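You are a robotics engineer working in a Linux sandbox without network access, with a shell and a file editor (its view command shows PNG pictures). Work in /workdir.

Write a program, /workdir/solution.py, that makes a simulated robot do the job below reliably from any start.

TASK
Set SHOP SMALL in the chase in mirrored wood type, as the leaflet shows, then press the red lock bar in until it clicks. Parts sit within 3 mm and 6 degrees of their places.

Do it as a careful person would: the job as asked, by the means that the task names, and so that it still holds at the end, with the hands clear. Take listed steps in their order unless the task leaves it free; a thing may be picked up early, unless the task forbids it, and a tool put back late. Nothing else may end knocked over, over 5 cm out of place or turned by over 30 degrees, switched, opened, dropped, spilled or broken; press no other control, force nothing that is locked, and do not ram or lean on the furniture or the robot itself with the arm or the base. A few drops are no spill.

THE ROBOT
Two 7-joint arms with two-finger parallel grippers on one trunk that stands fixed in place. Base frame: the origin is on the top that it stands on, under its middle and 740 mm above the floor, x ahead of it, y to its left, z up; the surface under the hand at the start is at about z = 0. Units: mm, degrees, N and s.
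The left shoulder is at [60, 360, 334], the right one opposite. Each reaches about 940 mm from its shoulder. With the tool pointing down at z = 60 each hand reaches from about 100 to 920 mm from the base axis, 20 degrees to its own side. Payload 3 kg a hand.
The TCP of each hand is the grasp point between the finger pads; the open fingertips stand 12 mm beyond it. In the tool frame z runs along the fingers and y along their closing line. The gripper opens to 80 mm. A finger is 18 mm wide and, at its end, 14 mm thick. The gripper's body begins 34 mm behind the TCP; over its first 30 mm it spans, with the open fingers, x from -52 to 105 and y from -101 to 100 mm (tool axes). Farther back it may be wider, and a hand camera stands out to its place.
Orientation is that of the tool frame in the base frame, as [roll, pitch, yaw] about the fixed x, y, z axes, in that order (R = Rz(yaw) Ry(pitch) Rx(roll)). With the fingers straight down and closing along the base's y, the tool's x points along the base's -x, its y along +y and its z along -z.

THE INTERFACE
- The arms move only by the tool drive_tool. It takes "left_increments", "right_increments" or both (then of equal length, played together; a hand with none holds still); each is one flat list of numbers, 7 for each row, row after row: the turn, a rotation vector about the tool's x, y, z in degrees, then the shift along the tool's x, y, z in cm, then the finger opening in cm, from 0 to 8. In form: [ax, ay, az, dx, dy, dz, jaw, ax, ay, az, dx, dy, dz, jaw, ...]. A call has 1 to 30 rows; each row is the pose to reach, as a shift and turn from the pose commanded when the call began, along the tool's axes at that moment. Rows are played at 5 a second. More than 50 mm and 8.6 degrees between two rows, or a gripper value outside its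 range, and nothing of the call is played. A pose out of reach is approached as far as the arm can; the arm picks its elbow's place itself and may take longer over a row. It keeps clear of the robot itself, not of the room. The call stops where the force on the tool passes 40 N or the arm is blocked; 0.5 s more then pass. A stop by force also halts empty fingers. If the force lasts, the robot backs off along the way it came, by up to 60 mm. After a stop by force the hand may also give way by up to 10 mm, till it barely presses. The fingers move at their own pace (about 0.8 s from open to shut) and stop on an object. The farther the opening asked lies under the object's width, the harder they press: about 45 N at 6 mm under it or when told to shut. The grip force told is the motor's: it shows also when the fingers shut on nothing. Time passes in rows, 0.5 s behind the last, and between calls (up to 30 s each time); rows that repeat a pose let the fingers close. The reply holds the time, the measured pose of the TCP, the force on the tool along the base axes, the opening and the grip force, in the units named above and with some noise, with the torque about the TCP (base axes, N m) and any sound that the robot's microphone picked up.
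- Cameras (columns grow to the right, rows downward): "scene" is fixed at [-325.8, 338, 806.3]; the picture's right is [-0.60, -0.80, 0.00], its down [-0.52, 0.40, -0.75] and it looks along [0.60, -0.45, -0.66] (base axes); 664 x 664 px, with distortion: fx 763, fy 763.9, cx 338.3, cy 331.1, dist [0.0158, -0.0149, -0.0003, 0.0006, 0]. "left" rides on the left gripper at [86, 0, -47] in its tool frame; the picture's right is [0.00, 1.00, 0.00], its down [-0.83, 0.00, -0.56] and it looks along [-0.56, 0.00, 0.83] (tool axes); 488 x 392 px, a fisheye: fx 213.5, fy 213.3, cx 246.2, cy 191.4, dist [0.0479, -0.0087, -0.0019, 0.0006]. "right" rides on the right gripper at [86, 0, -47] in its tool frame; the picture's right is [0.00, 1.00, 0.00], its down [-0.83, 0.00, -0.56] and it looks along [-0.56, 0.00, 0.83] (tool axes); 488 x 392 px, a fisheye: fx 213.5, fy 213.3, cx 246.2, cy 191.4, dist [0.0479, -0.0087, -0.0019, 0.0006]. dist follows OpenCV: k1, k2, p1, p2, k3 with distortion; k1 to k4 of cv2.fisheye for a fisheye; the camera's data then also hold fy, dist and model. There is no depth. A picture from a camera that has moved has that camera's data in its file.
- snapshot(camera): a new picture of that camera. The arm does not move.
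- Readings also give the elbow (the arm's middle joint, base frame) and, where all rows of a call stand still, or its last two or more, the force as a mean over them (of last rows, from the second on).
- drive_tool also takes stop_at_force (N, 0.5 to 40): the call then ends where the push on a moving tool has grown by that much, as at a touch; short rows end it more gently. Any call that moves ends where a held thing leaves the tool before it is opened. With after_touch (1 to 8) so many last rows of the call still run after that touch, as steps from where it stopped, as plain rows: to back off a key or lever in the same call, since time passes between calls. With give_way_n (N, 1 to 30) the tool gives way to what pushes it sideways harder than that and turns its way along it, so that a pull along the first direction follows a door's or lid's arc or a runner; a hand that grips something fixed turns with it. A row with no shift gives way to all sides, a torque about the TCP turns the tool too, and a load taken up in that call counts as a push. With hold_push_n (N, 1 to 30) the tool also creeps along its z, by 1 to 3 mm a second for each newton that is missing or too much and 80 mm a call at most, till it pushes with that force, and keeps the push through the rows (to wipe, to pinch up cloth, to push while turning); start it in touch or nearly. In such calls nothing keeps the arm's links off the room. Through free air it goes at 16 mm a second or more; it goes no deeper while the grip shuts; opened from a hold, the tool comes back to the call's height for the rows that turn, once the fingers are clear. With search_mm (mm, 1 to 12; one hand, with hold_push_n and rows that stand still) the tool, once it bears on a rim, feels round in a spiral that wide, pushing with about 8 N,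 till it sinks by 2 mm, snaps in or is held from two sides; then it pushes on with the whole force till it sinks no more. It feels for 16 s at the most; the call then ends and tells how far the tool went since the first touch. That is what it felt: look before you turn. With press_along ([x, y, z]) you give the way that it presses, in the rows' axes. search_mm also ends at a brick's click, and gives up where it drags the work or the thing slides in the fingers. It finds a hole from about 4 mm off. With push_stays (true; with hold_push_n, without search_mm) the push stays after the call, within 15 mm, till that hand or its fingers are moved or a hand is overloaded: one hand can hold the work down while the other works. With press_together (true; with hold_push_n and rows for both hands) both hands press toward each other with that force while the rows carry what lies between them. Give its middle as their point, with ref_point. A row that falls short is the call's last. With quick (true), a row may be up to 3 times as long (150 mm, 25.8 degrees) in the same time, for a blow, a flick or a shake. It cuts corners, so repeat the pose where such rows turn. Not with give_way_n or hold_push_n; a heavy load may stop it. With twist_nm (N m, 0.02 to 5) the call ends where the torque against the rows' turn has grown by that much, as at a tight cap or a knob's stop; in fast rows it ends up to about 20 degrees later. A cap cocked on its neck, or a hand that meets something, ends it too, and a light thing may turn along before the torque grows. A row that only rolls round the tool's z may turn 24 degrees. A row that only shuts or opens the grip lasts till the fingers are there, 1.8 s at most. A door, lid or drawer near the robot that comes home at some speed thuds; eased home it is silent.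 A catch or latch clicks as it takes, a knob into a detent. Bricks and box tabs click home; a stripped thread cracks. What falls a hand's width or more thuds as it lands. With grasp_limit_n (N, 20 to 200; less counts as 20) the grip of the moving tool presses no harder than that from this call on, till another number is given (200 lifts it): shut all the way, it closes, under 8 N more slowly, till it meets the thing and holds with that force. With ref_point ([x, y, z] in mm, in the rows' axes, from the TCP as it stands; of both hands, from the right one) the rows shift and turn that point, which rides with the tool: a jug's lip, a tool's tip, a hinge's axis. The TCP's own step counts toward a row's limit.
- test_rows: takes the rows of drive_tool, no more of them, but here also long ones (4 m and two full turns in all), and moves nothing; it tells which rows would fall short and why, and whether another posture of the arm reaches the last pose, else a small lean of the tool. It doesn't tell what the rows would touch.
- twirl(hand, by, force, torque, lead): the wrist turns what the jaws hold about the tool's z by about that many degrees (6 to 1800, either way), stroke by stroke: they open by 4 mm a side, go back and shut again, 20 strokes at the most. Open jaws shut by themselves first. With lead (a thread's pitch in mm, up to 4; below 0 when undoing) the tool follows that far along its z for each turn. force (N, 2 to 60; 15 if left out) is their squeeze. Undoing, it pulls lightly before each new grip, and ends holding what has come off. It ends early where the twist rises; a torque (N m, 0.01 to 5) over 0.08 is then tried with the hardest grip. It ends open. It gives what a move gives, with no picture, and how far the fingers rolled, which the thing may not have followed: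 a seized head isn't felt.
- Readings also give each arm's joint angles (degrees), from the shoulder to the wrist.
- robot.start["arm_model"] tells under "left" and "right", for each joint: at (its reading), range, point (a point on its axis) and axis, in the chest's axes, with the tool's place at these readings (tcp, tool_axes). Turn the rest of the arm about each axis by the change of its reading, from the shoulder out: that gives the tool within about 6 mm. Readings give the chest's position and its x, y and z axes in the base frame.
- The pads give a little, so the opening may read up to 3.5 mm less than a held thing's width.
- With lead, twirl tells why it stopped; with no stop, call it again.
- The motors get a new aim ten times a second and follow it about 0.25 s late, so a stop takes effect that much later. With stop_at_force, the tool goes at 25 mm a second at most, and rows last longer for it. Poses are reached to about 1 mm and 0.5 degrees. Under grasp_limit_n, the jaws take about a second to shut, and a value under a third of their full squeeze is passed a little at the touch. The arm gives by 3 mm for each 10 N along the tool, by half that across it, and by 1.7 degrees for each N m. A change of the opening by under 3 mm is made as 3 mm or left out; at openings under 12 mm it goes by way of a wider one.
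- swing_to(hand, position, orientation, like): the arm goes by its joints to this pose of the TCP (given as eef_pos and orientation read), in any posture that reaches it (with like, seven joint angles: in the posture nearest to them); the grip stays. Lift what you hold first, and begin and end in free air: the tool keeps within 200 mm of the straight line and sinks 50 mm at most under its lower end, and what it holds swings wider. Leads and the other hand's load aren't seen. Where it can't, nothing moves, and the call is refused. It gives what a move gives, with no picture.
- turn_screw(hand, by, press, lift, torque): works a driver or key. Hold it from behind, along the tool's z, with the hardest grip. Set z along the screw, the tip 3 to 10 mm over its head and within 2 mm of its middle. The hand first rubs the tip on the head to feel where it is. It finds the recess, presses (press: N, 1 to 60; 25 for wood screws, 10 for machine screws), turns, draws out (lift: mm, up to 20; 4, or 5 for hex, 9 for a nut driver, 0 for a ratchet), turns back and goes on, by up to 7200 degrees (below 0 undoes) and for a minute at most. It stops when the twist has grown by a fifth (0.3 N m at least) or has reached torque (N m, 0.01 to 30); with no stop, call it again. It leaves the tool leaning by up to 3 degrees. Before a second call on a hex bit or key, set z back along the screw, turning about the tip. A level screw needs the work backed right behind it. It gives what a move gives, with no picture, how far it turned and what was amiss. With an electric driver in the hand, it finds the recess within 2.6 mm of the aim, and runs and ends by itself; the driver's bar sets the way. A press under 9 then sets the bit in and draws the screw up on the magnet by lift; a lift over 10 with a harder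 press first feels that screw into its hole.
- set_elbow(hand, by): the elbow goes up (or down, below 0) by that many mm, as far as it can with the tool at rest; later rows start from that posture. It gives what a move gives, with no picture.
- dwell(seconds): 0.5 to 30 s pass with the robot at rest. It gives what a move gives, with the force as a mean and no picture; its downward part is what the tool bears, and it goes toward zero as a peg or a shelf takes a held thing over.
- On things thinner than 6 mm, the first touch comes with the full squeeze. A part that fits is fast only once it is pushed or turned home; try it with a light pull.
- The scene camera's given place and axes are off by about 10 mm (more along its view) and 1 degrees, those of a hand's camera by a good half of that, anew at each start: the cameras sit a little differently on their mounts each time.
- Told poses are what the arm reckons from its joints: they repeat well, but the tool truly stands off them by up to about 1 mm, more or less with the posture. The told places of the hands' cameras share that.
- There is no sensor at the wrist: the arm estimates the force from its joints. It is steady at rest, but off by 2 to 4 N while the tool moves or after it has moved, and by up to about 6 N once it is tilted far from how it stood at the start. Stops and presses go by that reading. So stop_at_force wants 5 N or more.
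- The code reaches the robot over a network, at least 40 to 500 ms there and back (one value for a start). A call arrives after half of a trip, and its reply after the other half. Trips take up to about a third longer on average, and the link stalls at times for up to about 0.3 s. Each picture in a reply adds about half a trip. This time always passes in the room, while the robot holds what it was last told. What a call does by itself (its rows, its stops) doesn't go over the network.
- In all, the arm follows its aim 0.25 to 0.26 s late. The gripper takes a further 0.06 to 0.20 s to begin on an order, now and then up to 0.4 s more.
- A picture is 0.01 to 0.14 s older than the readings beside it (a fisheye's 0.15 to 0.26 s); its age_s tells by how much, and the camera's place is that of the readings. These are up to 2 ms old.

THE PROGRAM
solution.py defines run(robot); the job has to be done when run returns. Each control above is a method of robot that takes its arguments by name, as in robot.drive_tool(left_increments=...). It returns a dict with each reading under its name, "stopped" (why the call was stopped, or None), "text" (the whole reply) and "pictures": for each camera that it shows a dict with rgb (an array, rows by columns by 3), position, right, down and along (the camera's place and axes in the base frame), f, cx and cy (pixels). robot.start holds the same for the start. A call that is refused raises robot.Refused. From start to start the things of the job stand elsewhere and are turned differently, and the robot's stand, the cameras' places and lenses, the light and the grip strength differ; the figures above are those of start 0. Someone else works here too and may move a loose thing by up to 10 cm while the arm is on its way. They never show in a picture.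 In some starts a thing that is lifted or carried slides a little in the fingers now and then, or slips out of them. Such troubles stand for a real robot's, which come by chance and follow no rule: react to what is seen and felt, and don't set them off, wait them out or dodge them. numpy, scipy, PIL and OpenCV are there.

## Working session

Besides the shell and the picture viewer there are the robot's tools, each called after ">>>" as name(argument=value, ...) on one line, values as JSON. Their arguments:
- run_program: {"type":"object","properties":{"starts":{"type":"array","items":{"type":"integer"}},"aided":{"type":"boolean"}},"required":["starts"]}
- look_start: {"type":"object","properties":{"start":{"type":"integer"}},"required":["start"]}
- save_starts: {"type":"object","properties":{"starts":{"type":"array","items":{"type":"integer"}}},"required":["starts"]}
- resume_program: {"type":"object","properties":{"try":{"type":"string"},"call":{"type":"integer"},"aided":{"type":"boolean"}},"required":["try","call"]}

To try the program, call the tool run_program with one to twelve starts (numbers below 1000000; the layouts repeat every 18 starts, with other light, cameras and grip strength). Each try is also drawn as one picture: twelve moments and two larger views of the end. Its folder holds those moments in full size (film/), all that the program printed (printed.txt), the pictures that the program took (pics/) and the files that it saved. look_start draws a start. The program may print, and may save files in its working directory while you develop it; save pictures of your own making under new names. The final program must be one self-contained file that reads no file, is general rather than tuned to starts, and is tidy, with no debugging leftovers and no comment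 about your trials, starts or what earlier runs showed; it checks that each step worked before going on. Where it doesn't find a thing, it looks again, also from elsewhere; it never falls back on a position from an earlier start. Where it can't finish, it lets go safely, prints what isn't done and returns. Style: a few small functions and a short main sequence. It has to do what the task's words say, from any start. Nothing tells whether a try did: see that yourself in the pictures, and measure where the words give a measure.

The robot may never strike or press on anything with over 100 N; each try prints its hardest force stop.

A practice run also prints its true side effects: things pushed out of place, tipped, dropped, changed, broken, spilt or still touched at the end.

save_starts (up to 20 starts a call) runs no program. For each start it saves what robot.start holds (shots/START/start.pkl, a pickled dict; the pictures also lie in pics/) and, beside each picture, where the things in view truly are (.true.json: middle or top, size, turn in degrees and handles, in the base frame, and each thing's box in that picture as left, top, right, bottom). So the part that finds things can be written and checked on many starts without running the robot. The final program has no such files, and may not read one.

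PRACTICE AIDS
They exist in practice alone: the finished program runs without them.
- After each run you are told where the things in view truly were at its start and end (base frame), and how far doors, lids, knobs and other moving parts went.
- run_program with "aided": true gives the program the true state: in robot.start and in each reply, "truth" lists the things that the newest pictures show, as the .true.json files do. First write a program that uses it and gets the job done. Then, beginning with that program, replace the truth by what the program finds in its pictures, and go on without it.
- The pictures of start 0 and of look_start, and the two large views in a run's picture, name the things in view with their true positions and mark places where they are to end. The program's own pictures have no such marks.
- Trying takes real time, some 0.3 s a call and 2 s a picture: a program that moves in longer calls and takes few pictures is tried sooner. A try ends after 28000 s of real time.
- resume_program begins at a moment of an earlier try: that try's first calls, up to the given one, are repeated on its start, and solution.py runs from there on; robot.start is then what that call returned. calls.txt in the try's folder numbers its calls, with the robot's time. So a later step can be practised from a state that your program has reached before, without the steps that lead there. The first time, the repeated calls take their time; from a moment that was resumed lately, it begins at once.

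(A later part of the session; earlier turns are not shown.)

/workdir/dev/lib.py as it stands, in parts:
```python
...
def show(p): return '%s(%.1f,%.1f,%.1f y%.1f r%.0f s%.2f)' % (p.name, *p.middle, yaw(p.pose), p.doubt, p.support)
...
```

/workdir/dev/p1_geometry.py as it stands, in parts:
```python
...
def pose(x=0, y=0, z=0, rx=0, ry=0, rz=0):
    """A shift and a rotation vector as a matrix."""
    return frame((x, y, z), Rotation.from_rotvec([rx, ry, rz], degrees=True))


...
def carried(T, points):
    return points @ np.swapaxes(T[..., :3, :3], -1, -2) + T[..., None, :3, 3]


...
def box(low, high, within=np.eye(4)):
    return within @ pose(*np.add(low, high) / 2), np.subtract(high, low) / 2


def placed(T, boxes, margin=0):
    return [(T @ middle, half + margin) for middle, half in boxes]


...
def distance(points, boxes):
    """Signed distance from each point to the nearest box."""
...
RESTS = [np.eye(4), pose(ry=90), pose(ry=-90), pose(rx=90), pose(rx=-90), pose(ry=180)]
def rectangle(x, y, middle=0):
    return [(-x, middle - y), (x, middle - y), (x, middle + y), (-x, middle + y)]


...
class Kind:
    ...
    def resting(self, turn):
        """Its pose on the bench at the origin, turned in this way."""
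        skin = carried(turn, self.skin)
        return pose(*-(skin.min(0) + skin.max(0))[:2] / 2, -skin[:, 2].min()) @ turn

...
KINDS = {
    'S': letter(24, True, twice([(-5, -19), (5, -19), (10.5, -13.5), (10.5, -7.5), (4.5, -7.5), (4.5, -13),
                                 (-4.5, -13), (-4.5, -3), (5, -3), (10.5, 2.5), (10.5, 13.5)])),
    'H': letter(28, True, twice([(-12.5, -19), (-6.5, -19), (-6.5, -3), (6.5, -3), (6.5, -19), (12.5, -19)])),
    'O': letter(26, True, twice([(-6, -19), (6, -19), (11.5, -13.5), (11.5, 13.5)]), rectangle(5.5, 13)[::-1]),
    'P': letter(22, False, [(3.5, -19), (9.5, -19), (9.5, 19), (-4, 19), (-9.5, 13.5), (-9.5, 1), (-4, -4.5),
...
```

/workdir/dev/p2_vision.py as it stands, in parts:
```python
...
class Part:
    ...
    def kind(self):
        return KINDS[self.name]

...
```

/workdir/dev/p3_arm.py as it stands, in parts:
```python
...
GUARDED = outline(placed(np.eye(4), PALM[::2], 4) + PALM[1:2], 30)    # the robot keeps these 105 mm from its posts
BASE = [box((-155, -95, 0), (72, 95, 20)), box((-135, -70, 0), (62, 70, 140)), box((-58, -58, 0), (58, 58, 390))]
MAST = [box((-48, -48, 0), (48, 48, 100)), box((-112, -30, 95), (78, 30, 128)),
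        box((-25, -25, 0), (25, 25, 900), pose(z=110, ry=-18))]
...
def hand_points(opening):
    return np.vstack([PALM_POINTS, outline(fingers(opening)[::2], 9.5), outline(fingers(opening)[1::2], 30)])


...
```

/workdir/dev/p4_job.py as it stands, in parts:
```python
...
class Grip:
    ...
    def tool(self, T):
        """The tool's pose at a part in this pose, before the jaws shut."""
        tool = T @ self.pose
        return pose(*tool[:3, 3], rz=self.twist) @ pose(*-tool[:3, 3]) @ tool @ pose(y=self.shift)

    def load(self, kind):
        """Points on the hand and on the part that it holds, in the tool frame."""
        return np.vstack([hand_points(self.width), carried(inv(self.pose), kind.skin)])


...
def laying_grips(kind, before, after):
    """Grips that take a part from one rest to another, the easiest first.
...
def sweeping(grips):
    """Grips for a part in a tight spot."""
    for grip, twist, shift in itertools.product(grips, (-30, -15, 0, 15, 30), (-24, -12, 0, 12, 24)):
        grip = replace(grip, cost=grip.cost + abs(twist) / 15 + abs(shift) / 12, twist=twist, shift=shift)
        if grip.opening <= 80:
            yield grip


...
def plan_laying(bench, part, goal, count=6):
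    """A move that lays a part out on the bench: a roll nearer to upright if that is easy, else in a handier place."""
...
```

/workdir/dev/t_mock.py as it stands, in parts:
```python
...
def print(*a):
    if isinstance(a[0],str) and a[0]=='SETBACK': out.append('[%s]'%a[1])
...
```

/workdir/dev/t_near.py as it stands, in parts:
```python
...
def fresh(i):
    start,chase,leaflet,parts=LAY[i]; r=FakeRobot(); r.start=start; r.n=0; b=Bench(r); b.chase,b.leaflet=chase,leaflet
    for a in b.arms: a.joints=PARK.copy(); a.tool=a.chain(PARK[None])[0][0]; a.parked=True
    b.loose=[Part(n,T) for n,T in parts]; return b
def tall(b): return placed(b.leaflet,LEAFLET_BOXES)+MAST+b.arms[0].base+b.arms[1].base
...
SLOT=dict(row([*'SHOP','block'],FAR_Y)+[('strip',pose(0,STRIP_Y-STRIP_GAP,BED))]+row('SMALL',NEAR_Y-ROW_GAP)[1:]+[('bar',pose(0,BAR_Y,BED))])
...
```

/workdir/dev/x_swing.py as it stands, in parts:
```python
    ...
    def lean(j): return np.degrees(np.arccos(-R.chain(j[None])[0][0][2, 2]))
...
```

```bash
cd /workdir/runs/038_start83/pics; python - <<'E'
from PIL import Image, ImageDraw
names=['610_left','614_left','630_left','639_left','644_left','665_left','687_left','691_left','833_left']
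W=Image.new('RGB',(488*3,392*3))
for i,n in enumerate(names):
    im=Image.open(n+'.png').convert('RGB'); ImageDraw.Draw(im).text((3,3),n,fill='yellow'); W.paste(im,(i%3*488,i//3*392))
W.save('/workdir/dev/m83.png')
E
cd /workdir/runs/038_start87/pics; python - <<'E'
from PIL import Image, ImageDraw
names=['261_right','273_right','276_right','280_right','284_right','287_right','291_right','295_right','299_right']
W=Image.new('RGB',(488*3,392*3))
for i,n in enumerate(names):
    im=Image.open(n+'.png').convert('RGB'); ImageDraw.Draw(im).text((3,3),n,fill='yellow'); W.paste(im,(i%3*488,i//3*392))
W.save('/workdir/dev/m87.png')
E
sed -n 205,236p /workdir/runs/038_start87/calls.txt | tr '\n' ';'
```

```text
205 369.8 s drive_tool;206 372.8 s drive_tool;207 377.3 s drive_tool;208 378.2 s drive_tool;209 379.8 s drive_tool;210 380.9 s drive_tool;211 382.0 s drive_tool;212 382.3 s snapshot;213 388.8 s swing_to;214 390.8 s swing_to;215 393.5 s swing_to;216 395.5 s swing_to;217 398.6 s swing_to;218 401.4 s swing_to;219 403.6 s swing_to;220 404.6 s swing_to;221 405.8 s drive_tool;222 406.0 s snapshot;223 413.2 s drive_tool;224 416.6 s drive_tool;225 418.5 s drive_tool;226 420.0 s drive_tool;227 422.4 s swing_to;228 423.9 s drive_tool;229 425.0 s drive_tool;230 427.6 s swing_to;231 429.9 s swing_to;232 432.5 s drive_tool;233 432.7 s snapshot;234 436.3 s swing_to;235 437.4 s drive_tool;236 437.7 s snapshot;
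```

View /workdir/dev/m83.png

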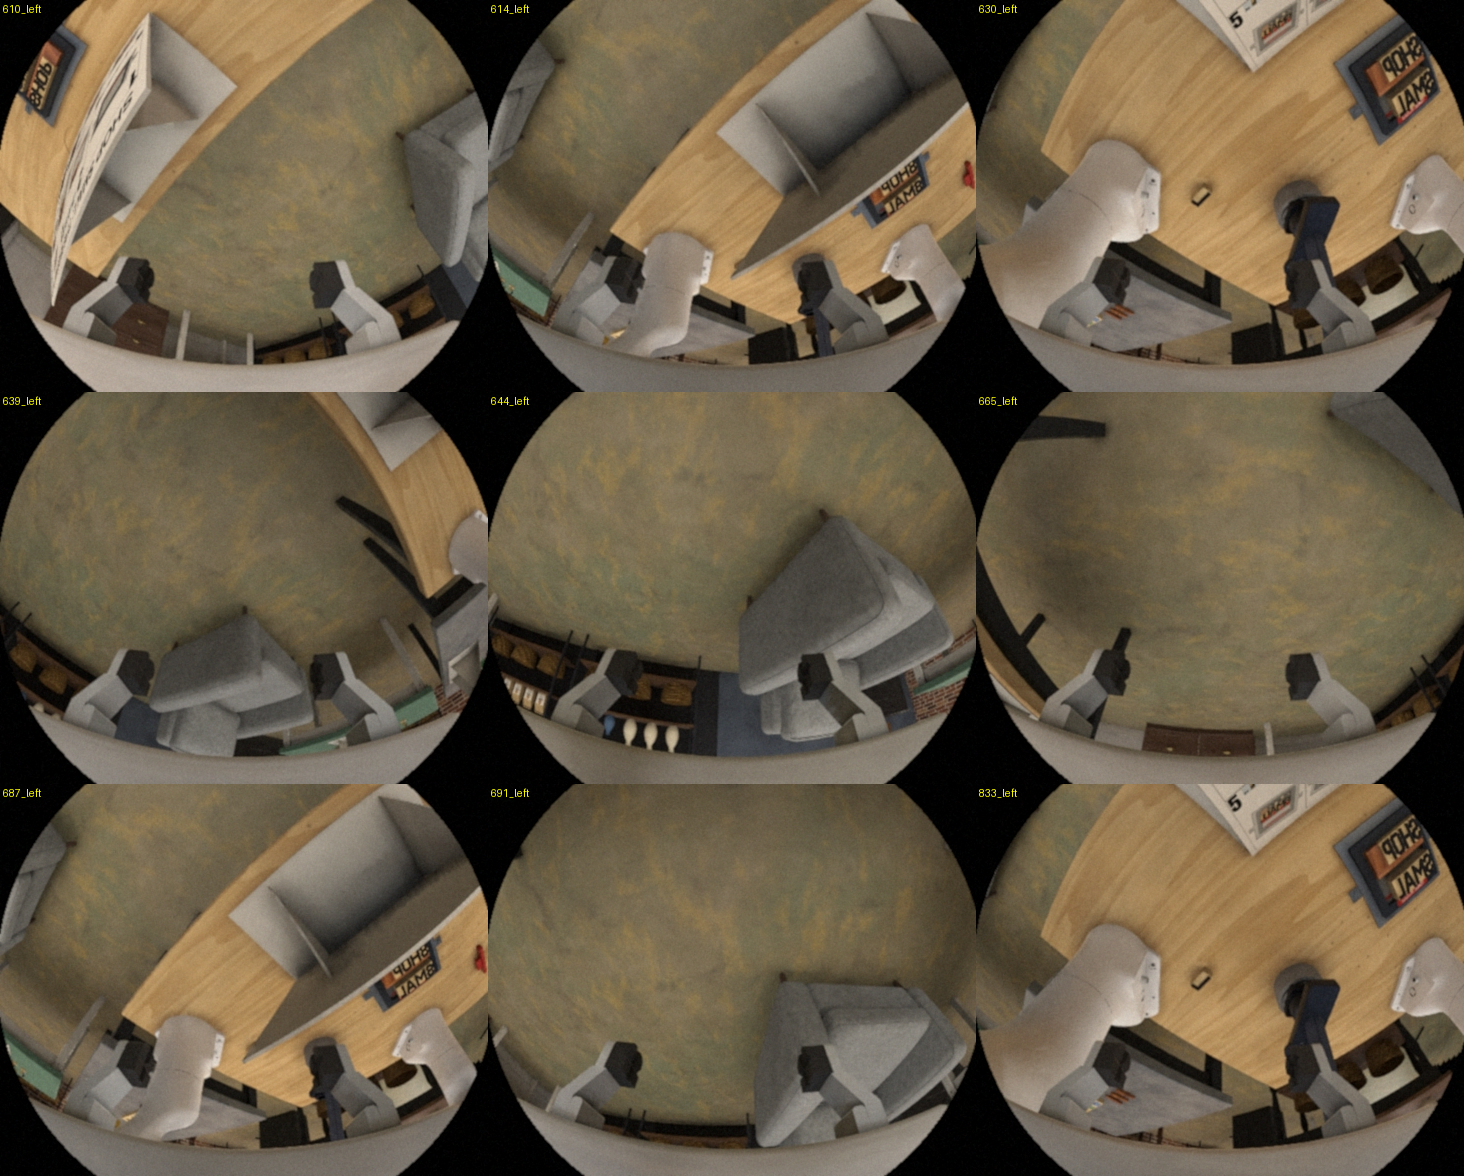

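View /workdir/dev/m87.png

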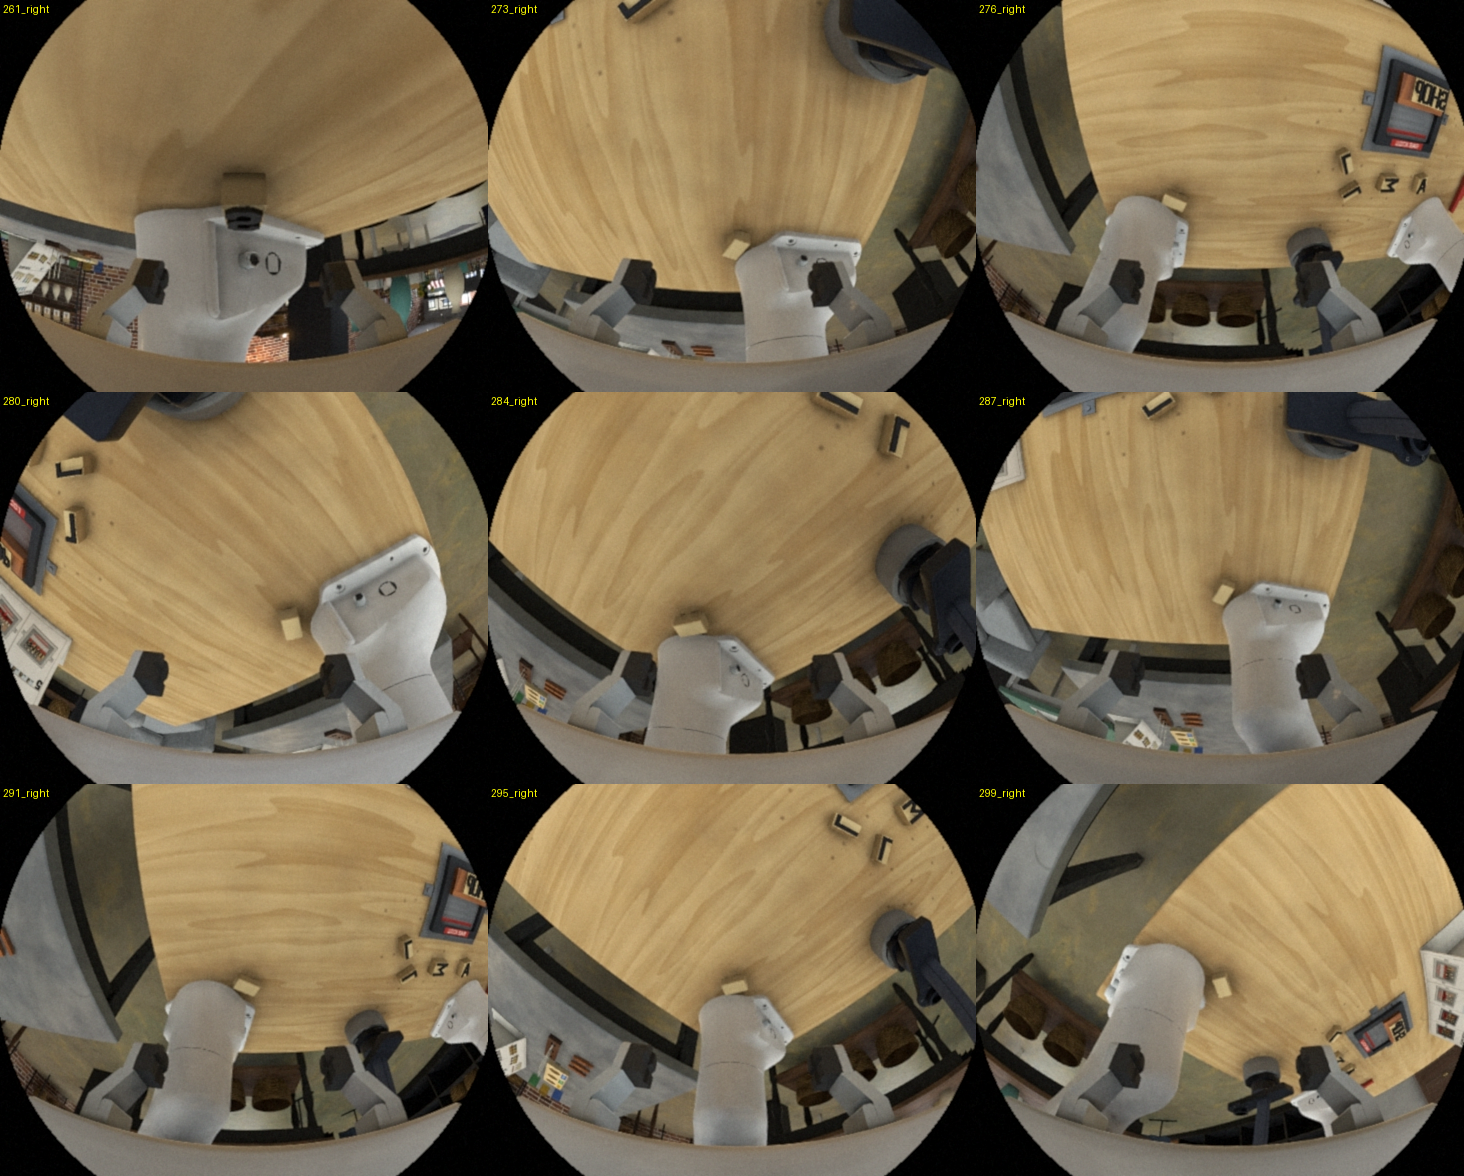

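```bash
cd /workdir/dev; ls; ls ../shots | tr '\n' ' '; python - <<'E'
import json, glob, numpy as np, cv2
from PIL import Image
# plan views of the left arm's base at z=2 from several pictures
def plan(f,z):
    j=json.load(open(f+'.json')); im=np.array(Image.open(f+'.png').convert('RGB'))
    R=np.column_stack([j['right'],j['down'],j['along']]); p0=np.array(j['position'])
    u,v=np.meshgrid(np.arange(-200,200,0.8),np.arange(-200,200,0.8))
    P=np.dstack([60-v,360-u,np.full(u.shape,z)])
    p=(P-p0)@R; r=np.linalg.norm(p[...,:2],axis=-1,keepdims=True); a=np.arctan2(r,p[...,2:])
    b=a*np.polyval([*j['dist'][3::-1],1],np.minimum(a,1.3)**2)
    px=p[...,:2]/r*b*(j['f'],j['fy'])+(j['cx'],j['cy'])
    o=cv2.remap(im,px.astype(np.float32),None,cv2.INTER_CUBIC)
    for k in range(-200,201,50):
        c=int((k+200)/0.8); cv2.line(o,(c,0),(c,499),(0,200,255),1); cv2.line(o,(0,c),(499,c),(0,200,255),1)
    cv2.rectangle(o,(int(105/.8),int(128/.8)),(int(295/.8),int(355/.8)),(255,0,0),1)
    cv2.circle(o,(250,250),int(72/.8),(0,255,0),1)
    return o
d='../runs/038_start87/pics/'
ims=[plan(d+n,0) for n in ['273_right','280_right','284_right','291_right','295_right','299_right']]
Image.fromarray(np.vstack([np.hstack(ims[:3]),np.hstack(ims[3:])])).save('base.png')
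E
```

```text
bak1
base.py
dbg.py
e1.py
e2.py
e3.py
e4.py
e5.py
e6.py
e7.py
e8.py
ed.py
final.py
final_v1.py
final_v2.py
fitchase.py
glyphs.py
kin0.py
lib.py
m83.png
m87.png
mk.sh
mock.sh
old_p4.py
old_p5.py
p1_geometry.py
p2_vision.py
p3_arm.py
p4_job.py
p5_main.py
par.sh
sum.sh
t_a.py
t_acc.py
t_b.py
t_bar.py
t_bar2.py
t_bar3.py
t_brown.py
t_c.py
t_cal.py
t_calls.py
t_cams.py
t_close.py
t_d.py
t_drops.py
t_e.py
t_f.py
t_g.py
t_glyph.py
t_held.py
t_held2.py
t_high.py
t_mc.py
t_mock.py
t_near.py
t_plan.py
t_rand.py
t_reg.py
t_s.py
t_s2.py
t_set.py
t_vis.py
t_why.py
unused.py
vis0.py
x_bar.py
x_drop.py
x_job.py
x_press.py
x_probe.py
x_survey.py
x_swing.py
0 1 10 11 12 13 14 15 16 17 2 3 4 5 6 7 8 9 
```

View /workdir/dev/base.png

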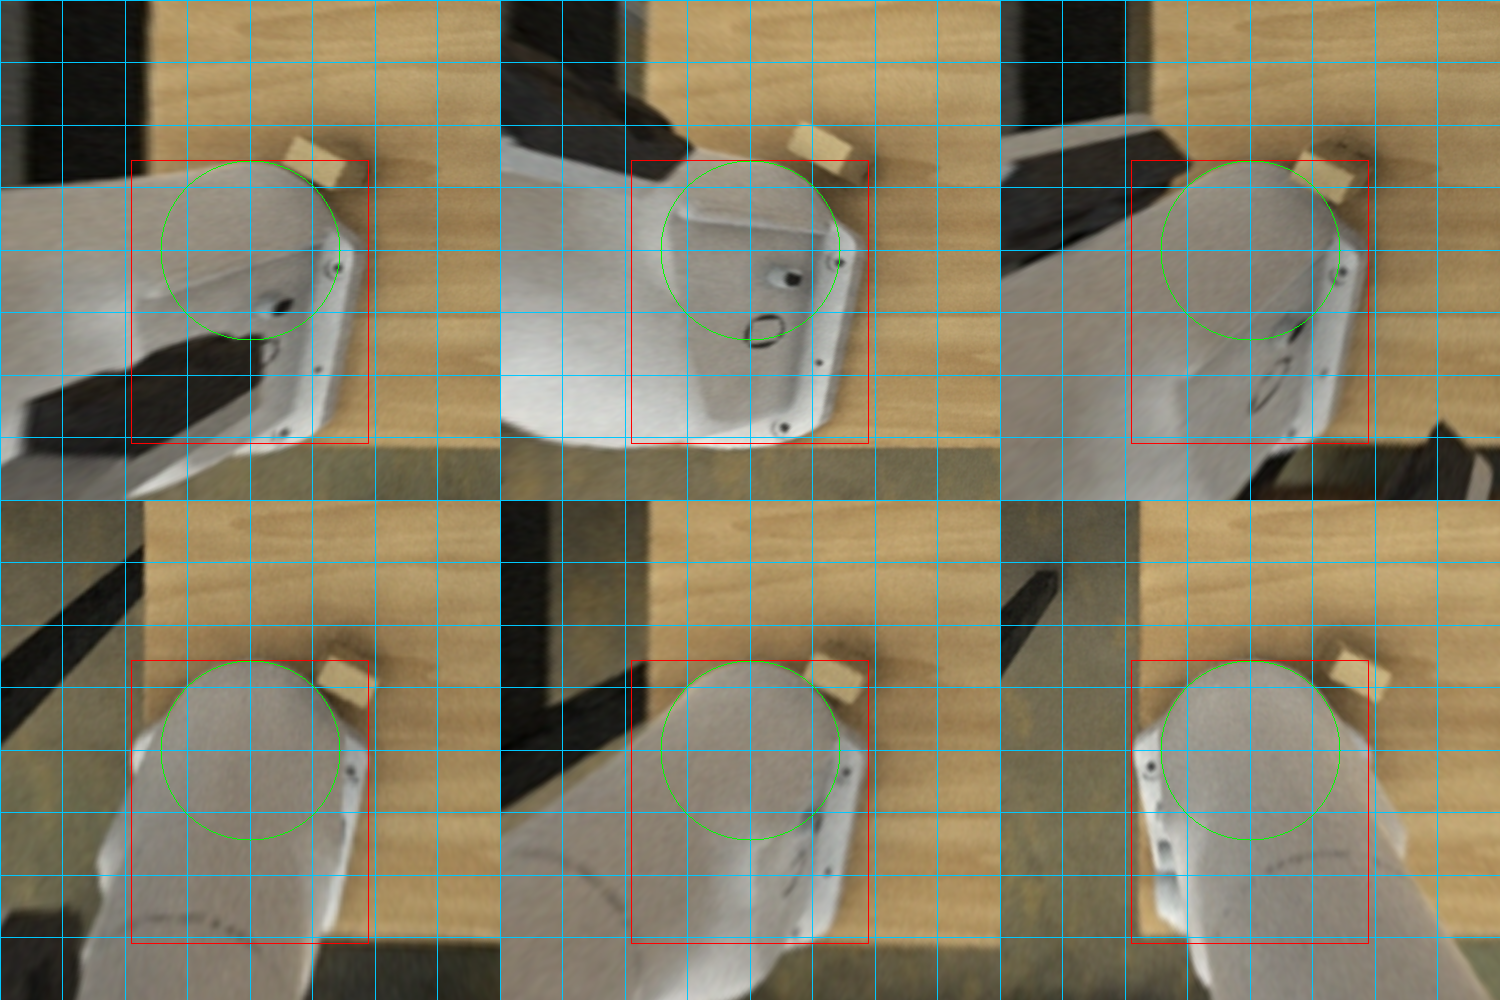

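```bash
cd /workdir/dev; cat base.py t_near.py t_rand.py t_why.py; cat mock.sh; sed -n 1,200p t_mock.py
```

```text
import numpy as np, cv2, pickle
from scipy.spatial.transform import Rotation as Rot

def down(yaw, pitch=0.0):
    """Fingers down, camera behind; yaw turns about z, pitch leans the fingers forward."""
    return (Rot.from_euler('z', yaw, degrees=True) * Rot.from_euler('y', -pitch, degrees=True)).as_matrix() @ np.diag([-1., 1., -1.])

class Arm:
    def __init__(self, robot, side):
        self.robot, self.side = robot, side
        self.take(robot.start)
        self.jaw = min(80., robot.start[side + '_grip_width'])
    def take(self, r):
        self.r = r
        self.p = np.array(r[self.side + '_eef_pos'], float)
        self.R = Rot.from_euler('xyz', r[self.side + '_orientation'], degrees=True).as_matrix()
    def go(self, p, R=None, jaw=None, step=40., turn=8., hold=0, **kw):
        R = self.R if R is None else R
        p = np.array(p, float)
        if jaw is not None: self.jaw = jaw
        while True:
            d = self.R.T @ (p - self.p)
            w = Rot.from_matrix(self.R.T @ R).as_rotvec(degrees=True)
            n = int(max(1, np.ceil(np.linalg.norm(d) / step), np.ceil(np.linalg.norm(w) / turn)))
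            rows = [[*(w * k / n), *(d * k / n / 10), self.jaw / 10] for k in range(1, min(n, 30) + 1)]
            rows += [rows[-1]] * min(hold, 30 - len(rows))
            r = self.robot.drive_tool(**{self.side + '_increments': [float(v) for row in rows for v in row]}, **kw)
            self.take(r)
            if n <= 30 or r['stopped']: return r
    def cam_at(self, c, R, **kw):
        return self.go(np.array(c) - R @ np.array([86., 0, -47]), R, **kw)
exec(open('/workdir/dev/t_mock.py').read().split("if __name__")[0])
# a part slips right where it was picked up: any rest, within ~25 mm; only the tight places
if not os.path.exists('/tmp/layouts.pkl'):
    A=[layout(s) for s in range(18)]
    pickle.dump([(b.robot.start,b.chase,b.leaflet,[(p.name,p.pose) for p in b.loose]) for b in A],open('/tmp/layouts.pkl','wb'))
LAY=pickle.load(open('/tmp/layouts.pkl','rb'))
def fresh(i):
    start,chase,leaflet,parts=LAY[i]; r=FakeRobot(); r.start=start; r.n=0; b=Bench(r); b.chase,b.leaflet=chase,leaflet
    for a in b.arms: a.joints=PARK.copy(); a.tool=a.chain(PARK[None])[0][0]; a.parked=True
    b.loose=[Part(n,T) for n,T in parts]; return b
def tall(b): return placed(b.leaflet,LEAFLET_BOXES)+MAST+b.arms[0].base+b.arms[1].base
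TIGHT=[(i,j) for i in range(18) for b in [fresh(i)] for j,p in enumerate(b.loose) if distance(p.middle[None],tall(b))[0]<75]
SLOT=dict(row([*'SHOP','block'],FAR_Y)+[('strip',pose(0,STRIP_Y-STRIP_GAP,BED))]+row('SMALL',NEAR_Y-ROW_GAP)[1:]+[('bar',pose(0,BAR_Y,BED))])
for seed in map(int,sys.argv[1:]):
    rng=np.random.default_rng(seed); i,j=TIGHT[seed%len(TIGHT)]; b=fresh(i); p=b.loose.pop(j); out=[]; stats.update(deg=0,n=0); TRUTH.clear()
    rest=int(rng.choice({'black':[0,1,2,1,2,1,2,3,4,5],'brown':[0,1,3] if p.name=='block' else [0,3],'red':[0,3,4,3,4]}[p.kind.colour]))
    obst=tall(b)+placed(b.chase,CHASE_WALLS+CHASE_PLATE)+[x for q in b.loose for x in q.boxes()]; dense=outline(p.kind.boxes,4)
    while True:
        T=pose(*p.middle[:2]+rng.normal(0,15,2),.01,rz=rng.uniform(0,360))@p.kind.resting(RESTS[rest])
        if distance(carried(T,dense),obst).min()>0: break
    q=Part(p.name,T)
    for o in b.loose:
        if o.name==q.name: o.name={'S':'O','L':'P'}[o.name]
    b.loose.append(q); t=time.time()
    def search(self,name,place):
        if not TRUTH: raise Setback('NO GRIP')
        self.loose.append(TRUTH.pop())
    Bench.search=search
    try: fill(b,[(q.name,SLOT[q.name])])
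    except Setback as e: out.append('FAILED '+str(e))
    builtins.print(seed,'of',len(TIGHT),'lay',i,q.name,'rest',rest,q.middle.round(),'gap %.0f'%distance(carried(T,dense),tall(b)).min(),' '.join(out),'%.0fs'%(time.time()-t),flush=True)
__name__='x'; exec(open('/workdir/dev/t_mock.py').read())
if not os.path.exists('/tmp/layouts.pkl'):
    A=[layout(s) for s in range(18)]
    pickle.dump([(b.robot.start,b.chase,b.leaflet,[(p.name,p.pose) for p in b.loose]) for b in A],open('/tmp/layouts.pkl','wb'))
LAY=pickle.load(open('/tmp/layouts.pkl','rb'))
def random_layout(seed):
    rng=np.random.default_rng(seed); start,chase,leaflet,parts=LAY[seed%18]
    r=FakeRobot(); r.start=start; r.n=0; b=Bench(r); b.chase,b.leaflet=chase,leaflet
    for a in b.arms: a.joints=PARK.copy(); a.tool=a.chain(PARK[None])[0][0]; a.parked=True
    def gap(p,boxes): return distance(carried(p.pose,outline(p.kind.boxes,5)),boxes).min()
    for name,T in parts:
        pool=[(c,Q) for _,c,_,P in LAY for n,Q in P if (KINDS[n].colour=='black')==(KINDS[name].colour=='black')]
        while True:
            c,Q=pool[rng.integers(len(pool))]; xy=(chase@inv(c)@Q if seed%18==11 else Q)[:2,3]+rng.normal(0,30,2)
            p=Part(name,pose(*xy,rz=rng.uniform(0,360))@KINDS[name].resting(RESTS[rest_of(T)]))
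            if gap(p,placed(chase,CHASE_PLATE))>0 and gap(p,placed(leaflet,LEAFLET_BOXES))>23 and gap(p,b.arms[0].base+b.arms[1].base+MAST)>15 and all(gap(p,q.boxes())>17 for q in b.loose) and (inv(leaflet)@p.pose)[1,3]<60: break
        b.loose.append(p)
    return b
if sys.argv[0]=='t_rand.py':
  for s in map(int,sys.argv[1:]):
    out=[]; stats.update(deg=0,n=0); b=random_layout(s); t=time.time(); where=[show(p) for p in b.loose]
    try: job(b); res='ok'
    except Setback as e: res='FAILED '+str(e)+' '+' '.join(w for w in where if w.split('(')[0] in str(e).split())
    builtins.print(s,res,' '.join(o for o in out if '*' in o or '[' in o or '!' in o),'| %.0fs'%(time.time()-t),flush=True)
__name__='x'; exec(open('/workdir/dev/t_mock.py').read()); print=builtins.print
b=layout(11); a=b.arms[1]; tall=b.tall(a)
P=hand_points(80)
for shape in ([0,-65,0,165,0,80,0],[0,-85,0,165,0,100,0],[0,-50,0,168,0,20,0],[0,-65,0,168,0,20,0],[0,-30,0,168,0,0,0],[0,-10,0,168,0,-20,0]):
  print(shape,a.chain(np.array([shape],float))[0][0,:3,3])
  for q1 in range(90,141,10):
    J=np.array([[q1,*shape[1:6],r] for r in range(-180,116,45)],float); print(q1,a.clearance(J,P,tall,[slab(32)]).round().astype(int),end=' ')
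  print()
#!/bin/bash
cd /workdir/dev; export OMP_NUM_THREADS=1 OPENBLAS_NUM_THREADS=1
a=("$@"); [ ${#a[@]} = 0 ] && a=($(seq 0 17)); h=$(( (${#a[@]}+1)/2 ))
python t_mock.py "${a[@]:0:$h}" > /tmp/m1 2>&1 &
: > /tmp/m2; [ ${#a[@]} -gt 1 ] && python t_mock.py "${a[@]:$h}" > /tmp/m2 2>&1; wait; cat /tmp/m1 /tmp/m2
exec(open('/workdir/dev/lib.py').read())
exec(open('/workdir/dev/p5_main.py').read())
import traceback,builtins
RUNS={0:'017_start0',**{s:f'019_start{s}' for s in (1,3,4,5,6)},**{s:f'020_start{s}' for s in (2,7,8,9,10,11,12,13,14,15,16,17)}}
def layout(s):
    b,V,d=load(RUNS[s]); things=[]
    for v in V[:10]:
        for t in v.truth or []:
            if all(norm(np.subtract(t['centre'],u['centre']))>12 for u in things): things.append(t)
    b=Bench(b.robot); b.chase,b.leaflet=d['chase'],d['leaflet']; b.loose=true_parts(things)
    for a in b.arms: a.joints=PARK.copy(); a.tool=a.chain(PARK[None])[0][0]; a.parked=True
    return b
stats={}
def drive(self,poses=(),jaw=None,step=25,rest=0,**o):
    self.jaw=self.jaw if jaw is None else jaw; self.width=self.jaw if self.jaw else getattr(self,'held',0)
    for T in poses:
        j,ok=self.solve(T[None],self.joints[None],40); self.joints=j[0]; self.tool=T
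        if not ok[0]: out.append('!unreached')
    return {'stopped':None,self.side+'_contact_force':[0,0,0]}
def swing(self,j,stride):
    if stride==25:
        h=self.chain(np.linspace(self.joints,j,8))[0][:,2,3].max()
        if h>130: out.append('^%d'%h)
    stats['deg']+=abs(j-self.joints).max(); stats['n']+=1; self.joints=j.copy(); self.tool=self.chain(j[None])[0][0]; self.parked=False
Arm.drive,Arm.swing=drive,swing
_r=Arm.route
def route(self,start,goal,points,tall,low):
    t=time.time()
    try: r=_r(self,start,goal,points,tall,low)
    except Setback:
        builtins.print(self.side,self.joints,self.tool[:3,3],goal,self.chain(goal[None])[0][0,:3,3],self.clearance(np.array([self.joints,goal]),points,tall,low)); raise
    if time.time()-t>12: builtins.print('slow route %.0f'%(time.time()-t),self.joints,*r)
    return r
Arm.route=route
Bench.snap=lambda self,arm,jaw=None:(arm.drive(jaw=jaw),None)[1]
Bench.notice=lambda self,v:None
Bench.survey=lambda self:None
in_hand=lambda part,view,held:held
locate_chase=lambda b,v,bl=():b.chase
astray=lambda *a:False
TRUTH=[]
def search(self,name,place):
    p=TRUTH.pop() if TRUTH else None
    if p: self.loose.append(p); p.doubt=0
    return p,[]
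Bench.search=search
_lay=lay
def lay(b,p,m,h):
    q=Part(p.name,Part(p.name,m.goal).flat)
    if q.tumbled: TRUTH.append(q)
    _lay(b,p,m,h)
_press=press_bar
def press_bar(b):
    b.arms[0].clicked=True; return _press(b)
_take=take
def take(b,p,m):
    m.arm.held=m.grip.width; out.append('%s%s%s%.0f'%(p.name[:2],m.arm.side[0],'' if m.sets else '*%d>%d:'%(rest_of(p.pose),rest_of(m.goal)),m.cost)+('(%d,%d)'%(m.grip.twist,m.grip.shift))*bool(m.grip.twist or m.grip.shift)); _take(b,p,m)
show=lambda p:'%s(%.0f,%.0f y%.0f)'%(p.name,*p.middle[:2],heading(p.pose))
def print(*a):
    if isinstance(a[0],str) and a[0]=='SETBACK': out.append('[%s]'%a[1])
if __name__=='__main__':
  for s in map(int,sys.argv[1:]) if sys.argv[1:] else range(18):
    out=[]; stats.update(deg=0,n=0); b=layout(s); b.robot.n=0; t=time.time(); n=len(b.loose)
    try: job(b)
    except Setback as e: out.append('FAILED '+str(e)+' '+' '.join(show(p)[:18] for p in b.loose if p.name in str(e).split()))
    builtins.print(s,n,' '.join(out),'| %d swings %.0f deg %.0fs'%(stats['n'],stats['deg'],time.time()-t),flush=True)
```

```bash
cd /workdir/dev; cat lib.py par.sh; cat > t_87.py <<'E'
exec(open('/workdir/dev/t_near.py').read().split("for seed in")[0])
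b=fresh(15)
builtins.print([show(p) for p in b.loose], b.chase[:3,3])
for lay_ in range(18):
    c=fresh(lay_); builtins.print(lay_, 'far %.0f'%max(norm(p.middle-c.chase[:3,3]) for p in c.loose), 'behind leaflet %.0f'%max((inv(c.leaflet)@p.pose)[1,3] for p in c.loose), end='; ')
builtins.print()
for rest in (1,2):
  for turn in (0,180):
    b=fresh(15); b.loose=[p for p in b.loose if p.name!='S']
    q=Part('S',pose(131,283,.01,rz=-27+90+turn)@KINDS['S'].resting(RESTS[rest])); b.loose.append(q)
    t=time.time(); m=plan_laying(b,q,b.chase@SLOT['S'])
    builtins.print(rest,turn,np.ptp(carried(q.pose,q.kind.skin),axis=0),m and (m.arm.side,m.cost,m.grip.twist,m.grip.shift,m.grip.width),'%.0fs'%(time.time()-t))
E
OMP_NUM_THREADS=1 python t_87.py
```

```text
import os
import pickle,time,sys,json,glob
exec(''.join(open(f'/workdir/dev/{f}.py').read() for f in ('p1_geometry','p2_vision','p3_arm','p4_job')))
np.set_printoptions(suppress=True,precision=1,linewidth=170)
def yaw(T): return np.degrees(np.arctan2(T[1, 0], T[0, 0]))
def show(p): return '%s(%.1f,%.1f,%.1f y%.1f r%.0f s%.2f)' % (p.name, *p.middle, yaw(p.pose), p.doubt, p.support)
class FakeRobot:
    Refused=KeyError; last={"left_contact_force":0,"right_contact_force":0}
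def load(run):
    d=pickle.load(open(glob.glob(f'/workdir/runs/{run}/log.pkl')[0],'rb'))
    r=FakeRobot(); r.start=d['start']; b=Bench(r); b.chase,b.leaflet=d['chase'],d['leaflet']
    arms={a.side:a for a in b.arms}; V=[]
    for a in b.arms: a.mount=d['mounts'][a.side]
    for e in d['log']:
        a=arms[e['side']]; a.tool,a.width=e['tool'],e['width']; v=View(e['picture'],a,e['blinds']); v.n=e['n']; v.truth=e['truth']; v.width=e['width']; V.append(v)
    return b,V,d
def draw(view,im,P,col,k,r=10):
    for p in view.project(P):
        if abs(p).max()<2000: cv2.circle(im,(int((p[0]+.5)*k*16-8),int((p[1]+.5)*k*16-8)),r,col,-1,cv2.LINE_AA,4)
def big(view,k): return cv2.resize(view.lens['rgb'],None,fx=k,fy=k,interpolation=cv2.INTER_CUBIC)
def sheet(ims,name,cols=3):
    while len(ims)%cols: ims.append(np.zeros_like(ims[0]))
    cv2.imwrite(name,np.vstack([np.hstack(ims[i:i+cols]) for i in range(0,len(ims),cols)])[...,::-1])
def overlay(v,part,blinds=(),k=6,half=48):
    c=v.project(part.middle[None])[0].astype(int); x0,y0=np.clip(c-half,0,(488-2*half,392-2*half))
    im=cv2.resize(v.lens['rgb'][y0:y0+2*half,x0:x0+2*half],None,fx=k,fy=k,interpolation=cv2.INTER_CUBIC)
    pts,pix,out=find_edges(v,part.edges(v),part.pose,2,blinds)
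    pr=v.project(carried(part.pose,pts))
    for p,q,o in zip(pr,pix,out):
        ok=np.isfinite(q).all() and abs((p-q)@o)<.8
        P=tuple(((p-(x0,y0)+.5)*k).astype(int).tolist()); cv2.circle(im,P,2,(0,255,0) if ok else (255,0,0),-1)
        if np.isfinite(q).all() and not ok: cv2.line(im,P,tuple(((q-(x0,y0)+.5)*k).astype(int).tolist()),(255,255,0),1)
    cv2.putText(im,'%s %.2f'%(part.name,part.support),(5,20),0,.6,(255,255,255),2)
    return im
NAMES={'spacing block':'block','spacing strip':'strip','lock bar':'bar'}
def true_parts(things):
    out=[]
    for t in things or []:
        n=t['name']; n=n[-1].upper() if n.startswith('type letter') else NAMES.get(n)
        if n is None: continue
        T=pose(*t['centre'],rz=t['yaw'])
        if n=='bar' and t['tilt']>45: out.append(Part(n,pose(*t['centre'][:2],0,rz=t['yaw'])@KINDS[n].resting(pose(rx=90))))
        else: out.append(Part(n,pose(*t['centre'][:2],t['foot_top_z'][0],rz=t['yaw'])))
    return out
#!/bin/bash
cd /workdir/dev; export OMP_NUM_THREADS=1 OPENBLAS_NUM_THREADS=1
f=$1; shift; a=("$@"); h=$(( (${#a[@]}+1)/2 ))
python $f "${a[@]:0:$h}" > /tmp/m1 2>&1 &
: > /tmp/m2; [ ${#a[@]} -gt 1 ] && python $f "${a[@]:$h}" > /tmp/m2 2>&1; wait; cat /tmp/m1 /tmp/m2
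['S(187,204 y-117)', 'H(313,45 y9)', 'O(181,104 y-44)', 'P(395,-315 y163)', 'M(175,-139 y-178)', 'A(177,-248 y-75)', 'L(153,-50 y39)', 'L(216,-17 y119)', 'block(239,-278 y23)', 'strip(374,-392 y168)', 'bar(151,-482 y8)', 'S(72,241 y32)'] [ 329.9 -149.9    0. ]
0 far 415 behind leaflet 106; 1 far 388 behind leaflet 72; 2 far 456 behind leaflet -49; 3 far 414 behind leaflet -4; 4 far 416 behind leaflet -65; 5 far 447 behind leaflet 10; 6 far 466 behind leaflet -118; 7 far 402 behind leaflet 46; 8 far 421 behind leaflet -20; 9 far 418 behind leaflet 68; 10 far 451 behind leaflet -45; 11 far 427 behind leaflet -16; 12 far 436 behind leaflet -44; 13 far 460 behind leaflet 16; 14 far 412 behind leaflet -90; 15 far 468 behind leaflet -91; 16 far 418 behind leaflet -62; 17 far 405 behind leaflet 22; 
1 0 [47.9 39.6 24. ] None 2s
1 180 [47.9 39.6 24. ] None 2s
2 0 [47.9 39.6 24. ] None 2s
2 180 [47.9 39.6 24. ] None 2s
```

```bash
cd /workdir/dev; sed -i 's/rz=-27+90+turn/rz=-27+turn/; /^for lay_/,/^builtins.print()/d' t_87.py; export OMP_NUM_THREADS=1; python t_87.py | tail -4
cp p3_arm.py /tmp/p3_old.py
python - <<'E'
s=open('p3_arm.py').read()
old="BASE = [box((-155, -95, 0), (72, 95, 20)), box((-135, -70, 0), (62, 70, 140)), box((-58, -58, 0), (58, 58, 390))]\n"
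new="""BASE = [box((-155, -95, 0), (12, 95, 20)), box((-135, -70, 0), (29, 70, 140)), box((-58, -58, 140), (58, 58, 390)),
        *[box((0, -29, 0), (70, 29, 140), pose(rz=turn)) for turn in (-45, 0, 45)]]
"""
assert old in s
open('p3_arm.py','w').write(s.replace(old,new))
E
python t_87.py | tail -4; grep -n "\.base\|BASE" p*.py
```

```text
1 0 [39.6 47.9 24. ] None 3s
1 180 [39.6 47.9 24. ] None 2s
2 0 [39.6 47.9 24. ] None 2s
2 180 [39.6 47.9 24. ] None 2s
1 0 [39.6 47.9 24. ] None 3s
1 180 [39.6 47.9 24. ] None 3s
2 0 [39.6 47.9 24. ] None 3s
2 180 [39.6 47.9 24. ] None 3s
p3_arm.py:11:BASE = [box((-155, -95, 0), (12, 95, 20)), box((-135, -70, 0), (29, 70, 140)), box((-58, -58, 140), (58, 58, 390)),
p3_arm.py:47:        self.base = placed(pose(*self.shoulder[:2]), BASE)
p3_arm.py:134:        return [*self.base, shoulder, *placed(tools[0], PALM + fingers(80)),
p3_arm.py:139:        return np.minimum(distance(carried(tools, points), [*obstacles, *placed(np.eye(4), self.base, 8)]).min(1),
p3_arm.py:147:                       (distance(balls[:, 4:], self.base) - radii[4:]).min(1)], axis=0)
p4_job.py:73:        return View(picture, arm, MAST + arm.base + other.boxes(other.joints))
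p4_job.py:328:    tall = placed(bench.leaflet, LEAFLET_BOXES) + MAST + [b for arm in bench.arms for b in arm.base]
```

```bash
cd /workdir/dev; cat > t_87b.py <<'E'
exec(open('/workdir/dev/t_near.py').read().split("for seed in")[0])
b=fresh(15); b.loose=[p for p in b.loose if p.name!='S']
q=Part('S',pose(131,283,.01,rz=-27)@KINDS['S'].resting(RESTS[1])); b.loose.append(q)
for after in (0,1):
  G=list(laying_grips(q.kind,1,after)) ; G=G+list(sweeping(G)) if after else G
  tools=np.array([g.tool(q.pose) for g in G]); lean=np.degrees(np.arccos(np.clip(-tools[:,2,2],-1,1)))
  for arm in b.arms:
    post=distance(carried(tools,GUARDED),arm.posts).min(1)-105
    gap=np.array([distance(carried(T,hand_points(g.opening)),b.tall(arm)+placed(np.eye(4),arm.base,8)).min() for T,g in zip(tools,G)])
    o=np.argsort(-np.minimum(post,gap))[:4]
    builtins.print(after,arm.side,len(G),[(round(lean[i]),round(post[i],1),round(gap[i],1),G[i].width,G[i].twist,G[i].shift,tools[i,:3,3].round()) for i in o])
E
OMP_NUM_THREADS=1 python t_87b.py; cat x_probe.py; grep -l "itself\|own" ../runs/*/dbg.txt ../runs/*/printed.txt | head
```

```text
0 left 37 [(52, np.float64(-3.6), np.float64(2.3), 42, 0, 0, array([144., 277.,  23.])), (52, np.float64(-6.2), np.float64(-3.8), 42, 0, 0, array([138., 279.,  28.])), (52, np.float64(-9.1), np.float64(-6.0), 42, 0, 0, array([136., 280.,  26.])), (52, np.float64(-12.1), np.float64(-8.3), 42, 0, 0, array([134., 282.,  24.]))]
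0 right 37 [(52, np.float64(-3.7), np.float64(4.3), 42, 0, 0, array([144., 277.,  23.])), (52, np.float64(-6.3), np.float64(-1.8), 42, 0, 0, array([138., 279.,  28.])), (52, np.float64(-9.2), np.float64(-4.0), 42, 0, 0, array([136., 280.,  26.])), (52, np.float64(-12.2), np.float64(-6.3), 42, 0, 0, array([134., 282.,  24.]))]
1 left 6032 [(52, np.float64(0.4), np.float64(1.2), 42, -15, 0, array([144., 277.,  23.])), (52, np.float64(-1.2), np.float64(0.1), 42, 0, -12, array([138., 266.,  23.])), (52, np.float64(-1.9), np.float64(3.5), 42, -30, 0, array([144., 277.,  23.])), (52, np.float64(-2.1), np.float64(-1.7), 42, -15, 0, array([138., 279.,  28.]))]
1 right 6032 [(52, np.float64(0.3), np.float64(3.6), 42, -15, 0, array([144., 277.,  23.])), (52, np.float64(-1.3), np.float64(2.1), 42, 0, -12, array([138., 266.,  23.])), (52, np.float64(-2.0), np.float64(5.5), 42, -30, 0, array([144., 277.,  23.])), (52, np.float64(-2.3), np.float64(0.3), 42, -15, 0, array([138., 279.,  28.]))]
def run(robot):
    import re,pickle
    np.set_printoptions(suppress=True, precision=1, linewidth=170)
    b=Bench(robot); b.chase=np.eye(4); L,R=b.arms
    for a in b.arms: a.drive([raised(a.tool, max(0, 320 - a.tool[2, 3]))], 80)
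    b.travel(L,PARK); b.hover(R,hand_at(380,150,320,90))
    res=[]
    def test(arm,Ts,jaw):
        rows=[]
        for T in Ts:
            o=offset(inv(arm.tool)@T); rows+=[*map(float,o[3:]),*map(float,o[:3]/10),jaw]
        try: return robot.test_rows(right_increments=rows)['text']
        except robot.Refused as e: return 'REF '+str(e)
    for name,centre,azs in (('lbase',(60,360),(0,-45,-90)),('mast',(0,0),(0,-45,-90))):
      for az in azs:
        for z in (15,60,150):
          for yaw in (0,90,180):
            for lean in (0,30,55):
              if z>15 and lean==30: continue
              for jaw in ((3.,8.) if z==15 and yaw!=180 else (3.,)):
                def P(r,z): return pose(*centre,rz=az)@pose(r,0,z,ry=lean)@pose(rz=yaw)@DOWN
                first=P(260,200); 
                mid=R.tool@pose(*offset(inv(R.tool)@first)/2)
                t=test(R,[mid,first,P(260,z),P(40,z)],jaw)
                m=re.search(r'\(row (\d): ([^;]*); short by ([\d.]+) mm and ([\d.]+)',t)
                res.append((name,az,z,yaw,lean,jaw,t,P(40+float(m[3]),z) if m and m[1]=='4' else None))
    pickle.dump(res,open('probe.pkl','wb'))
```

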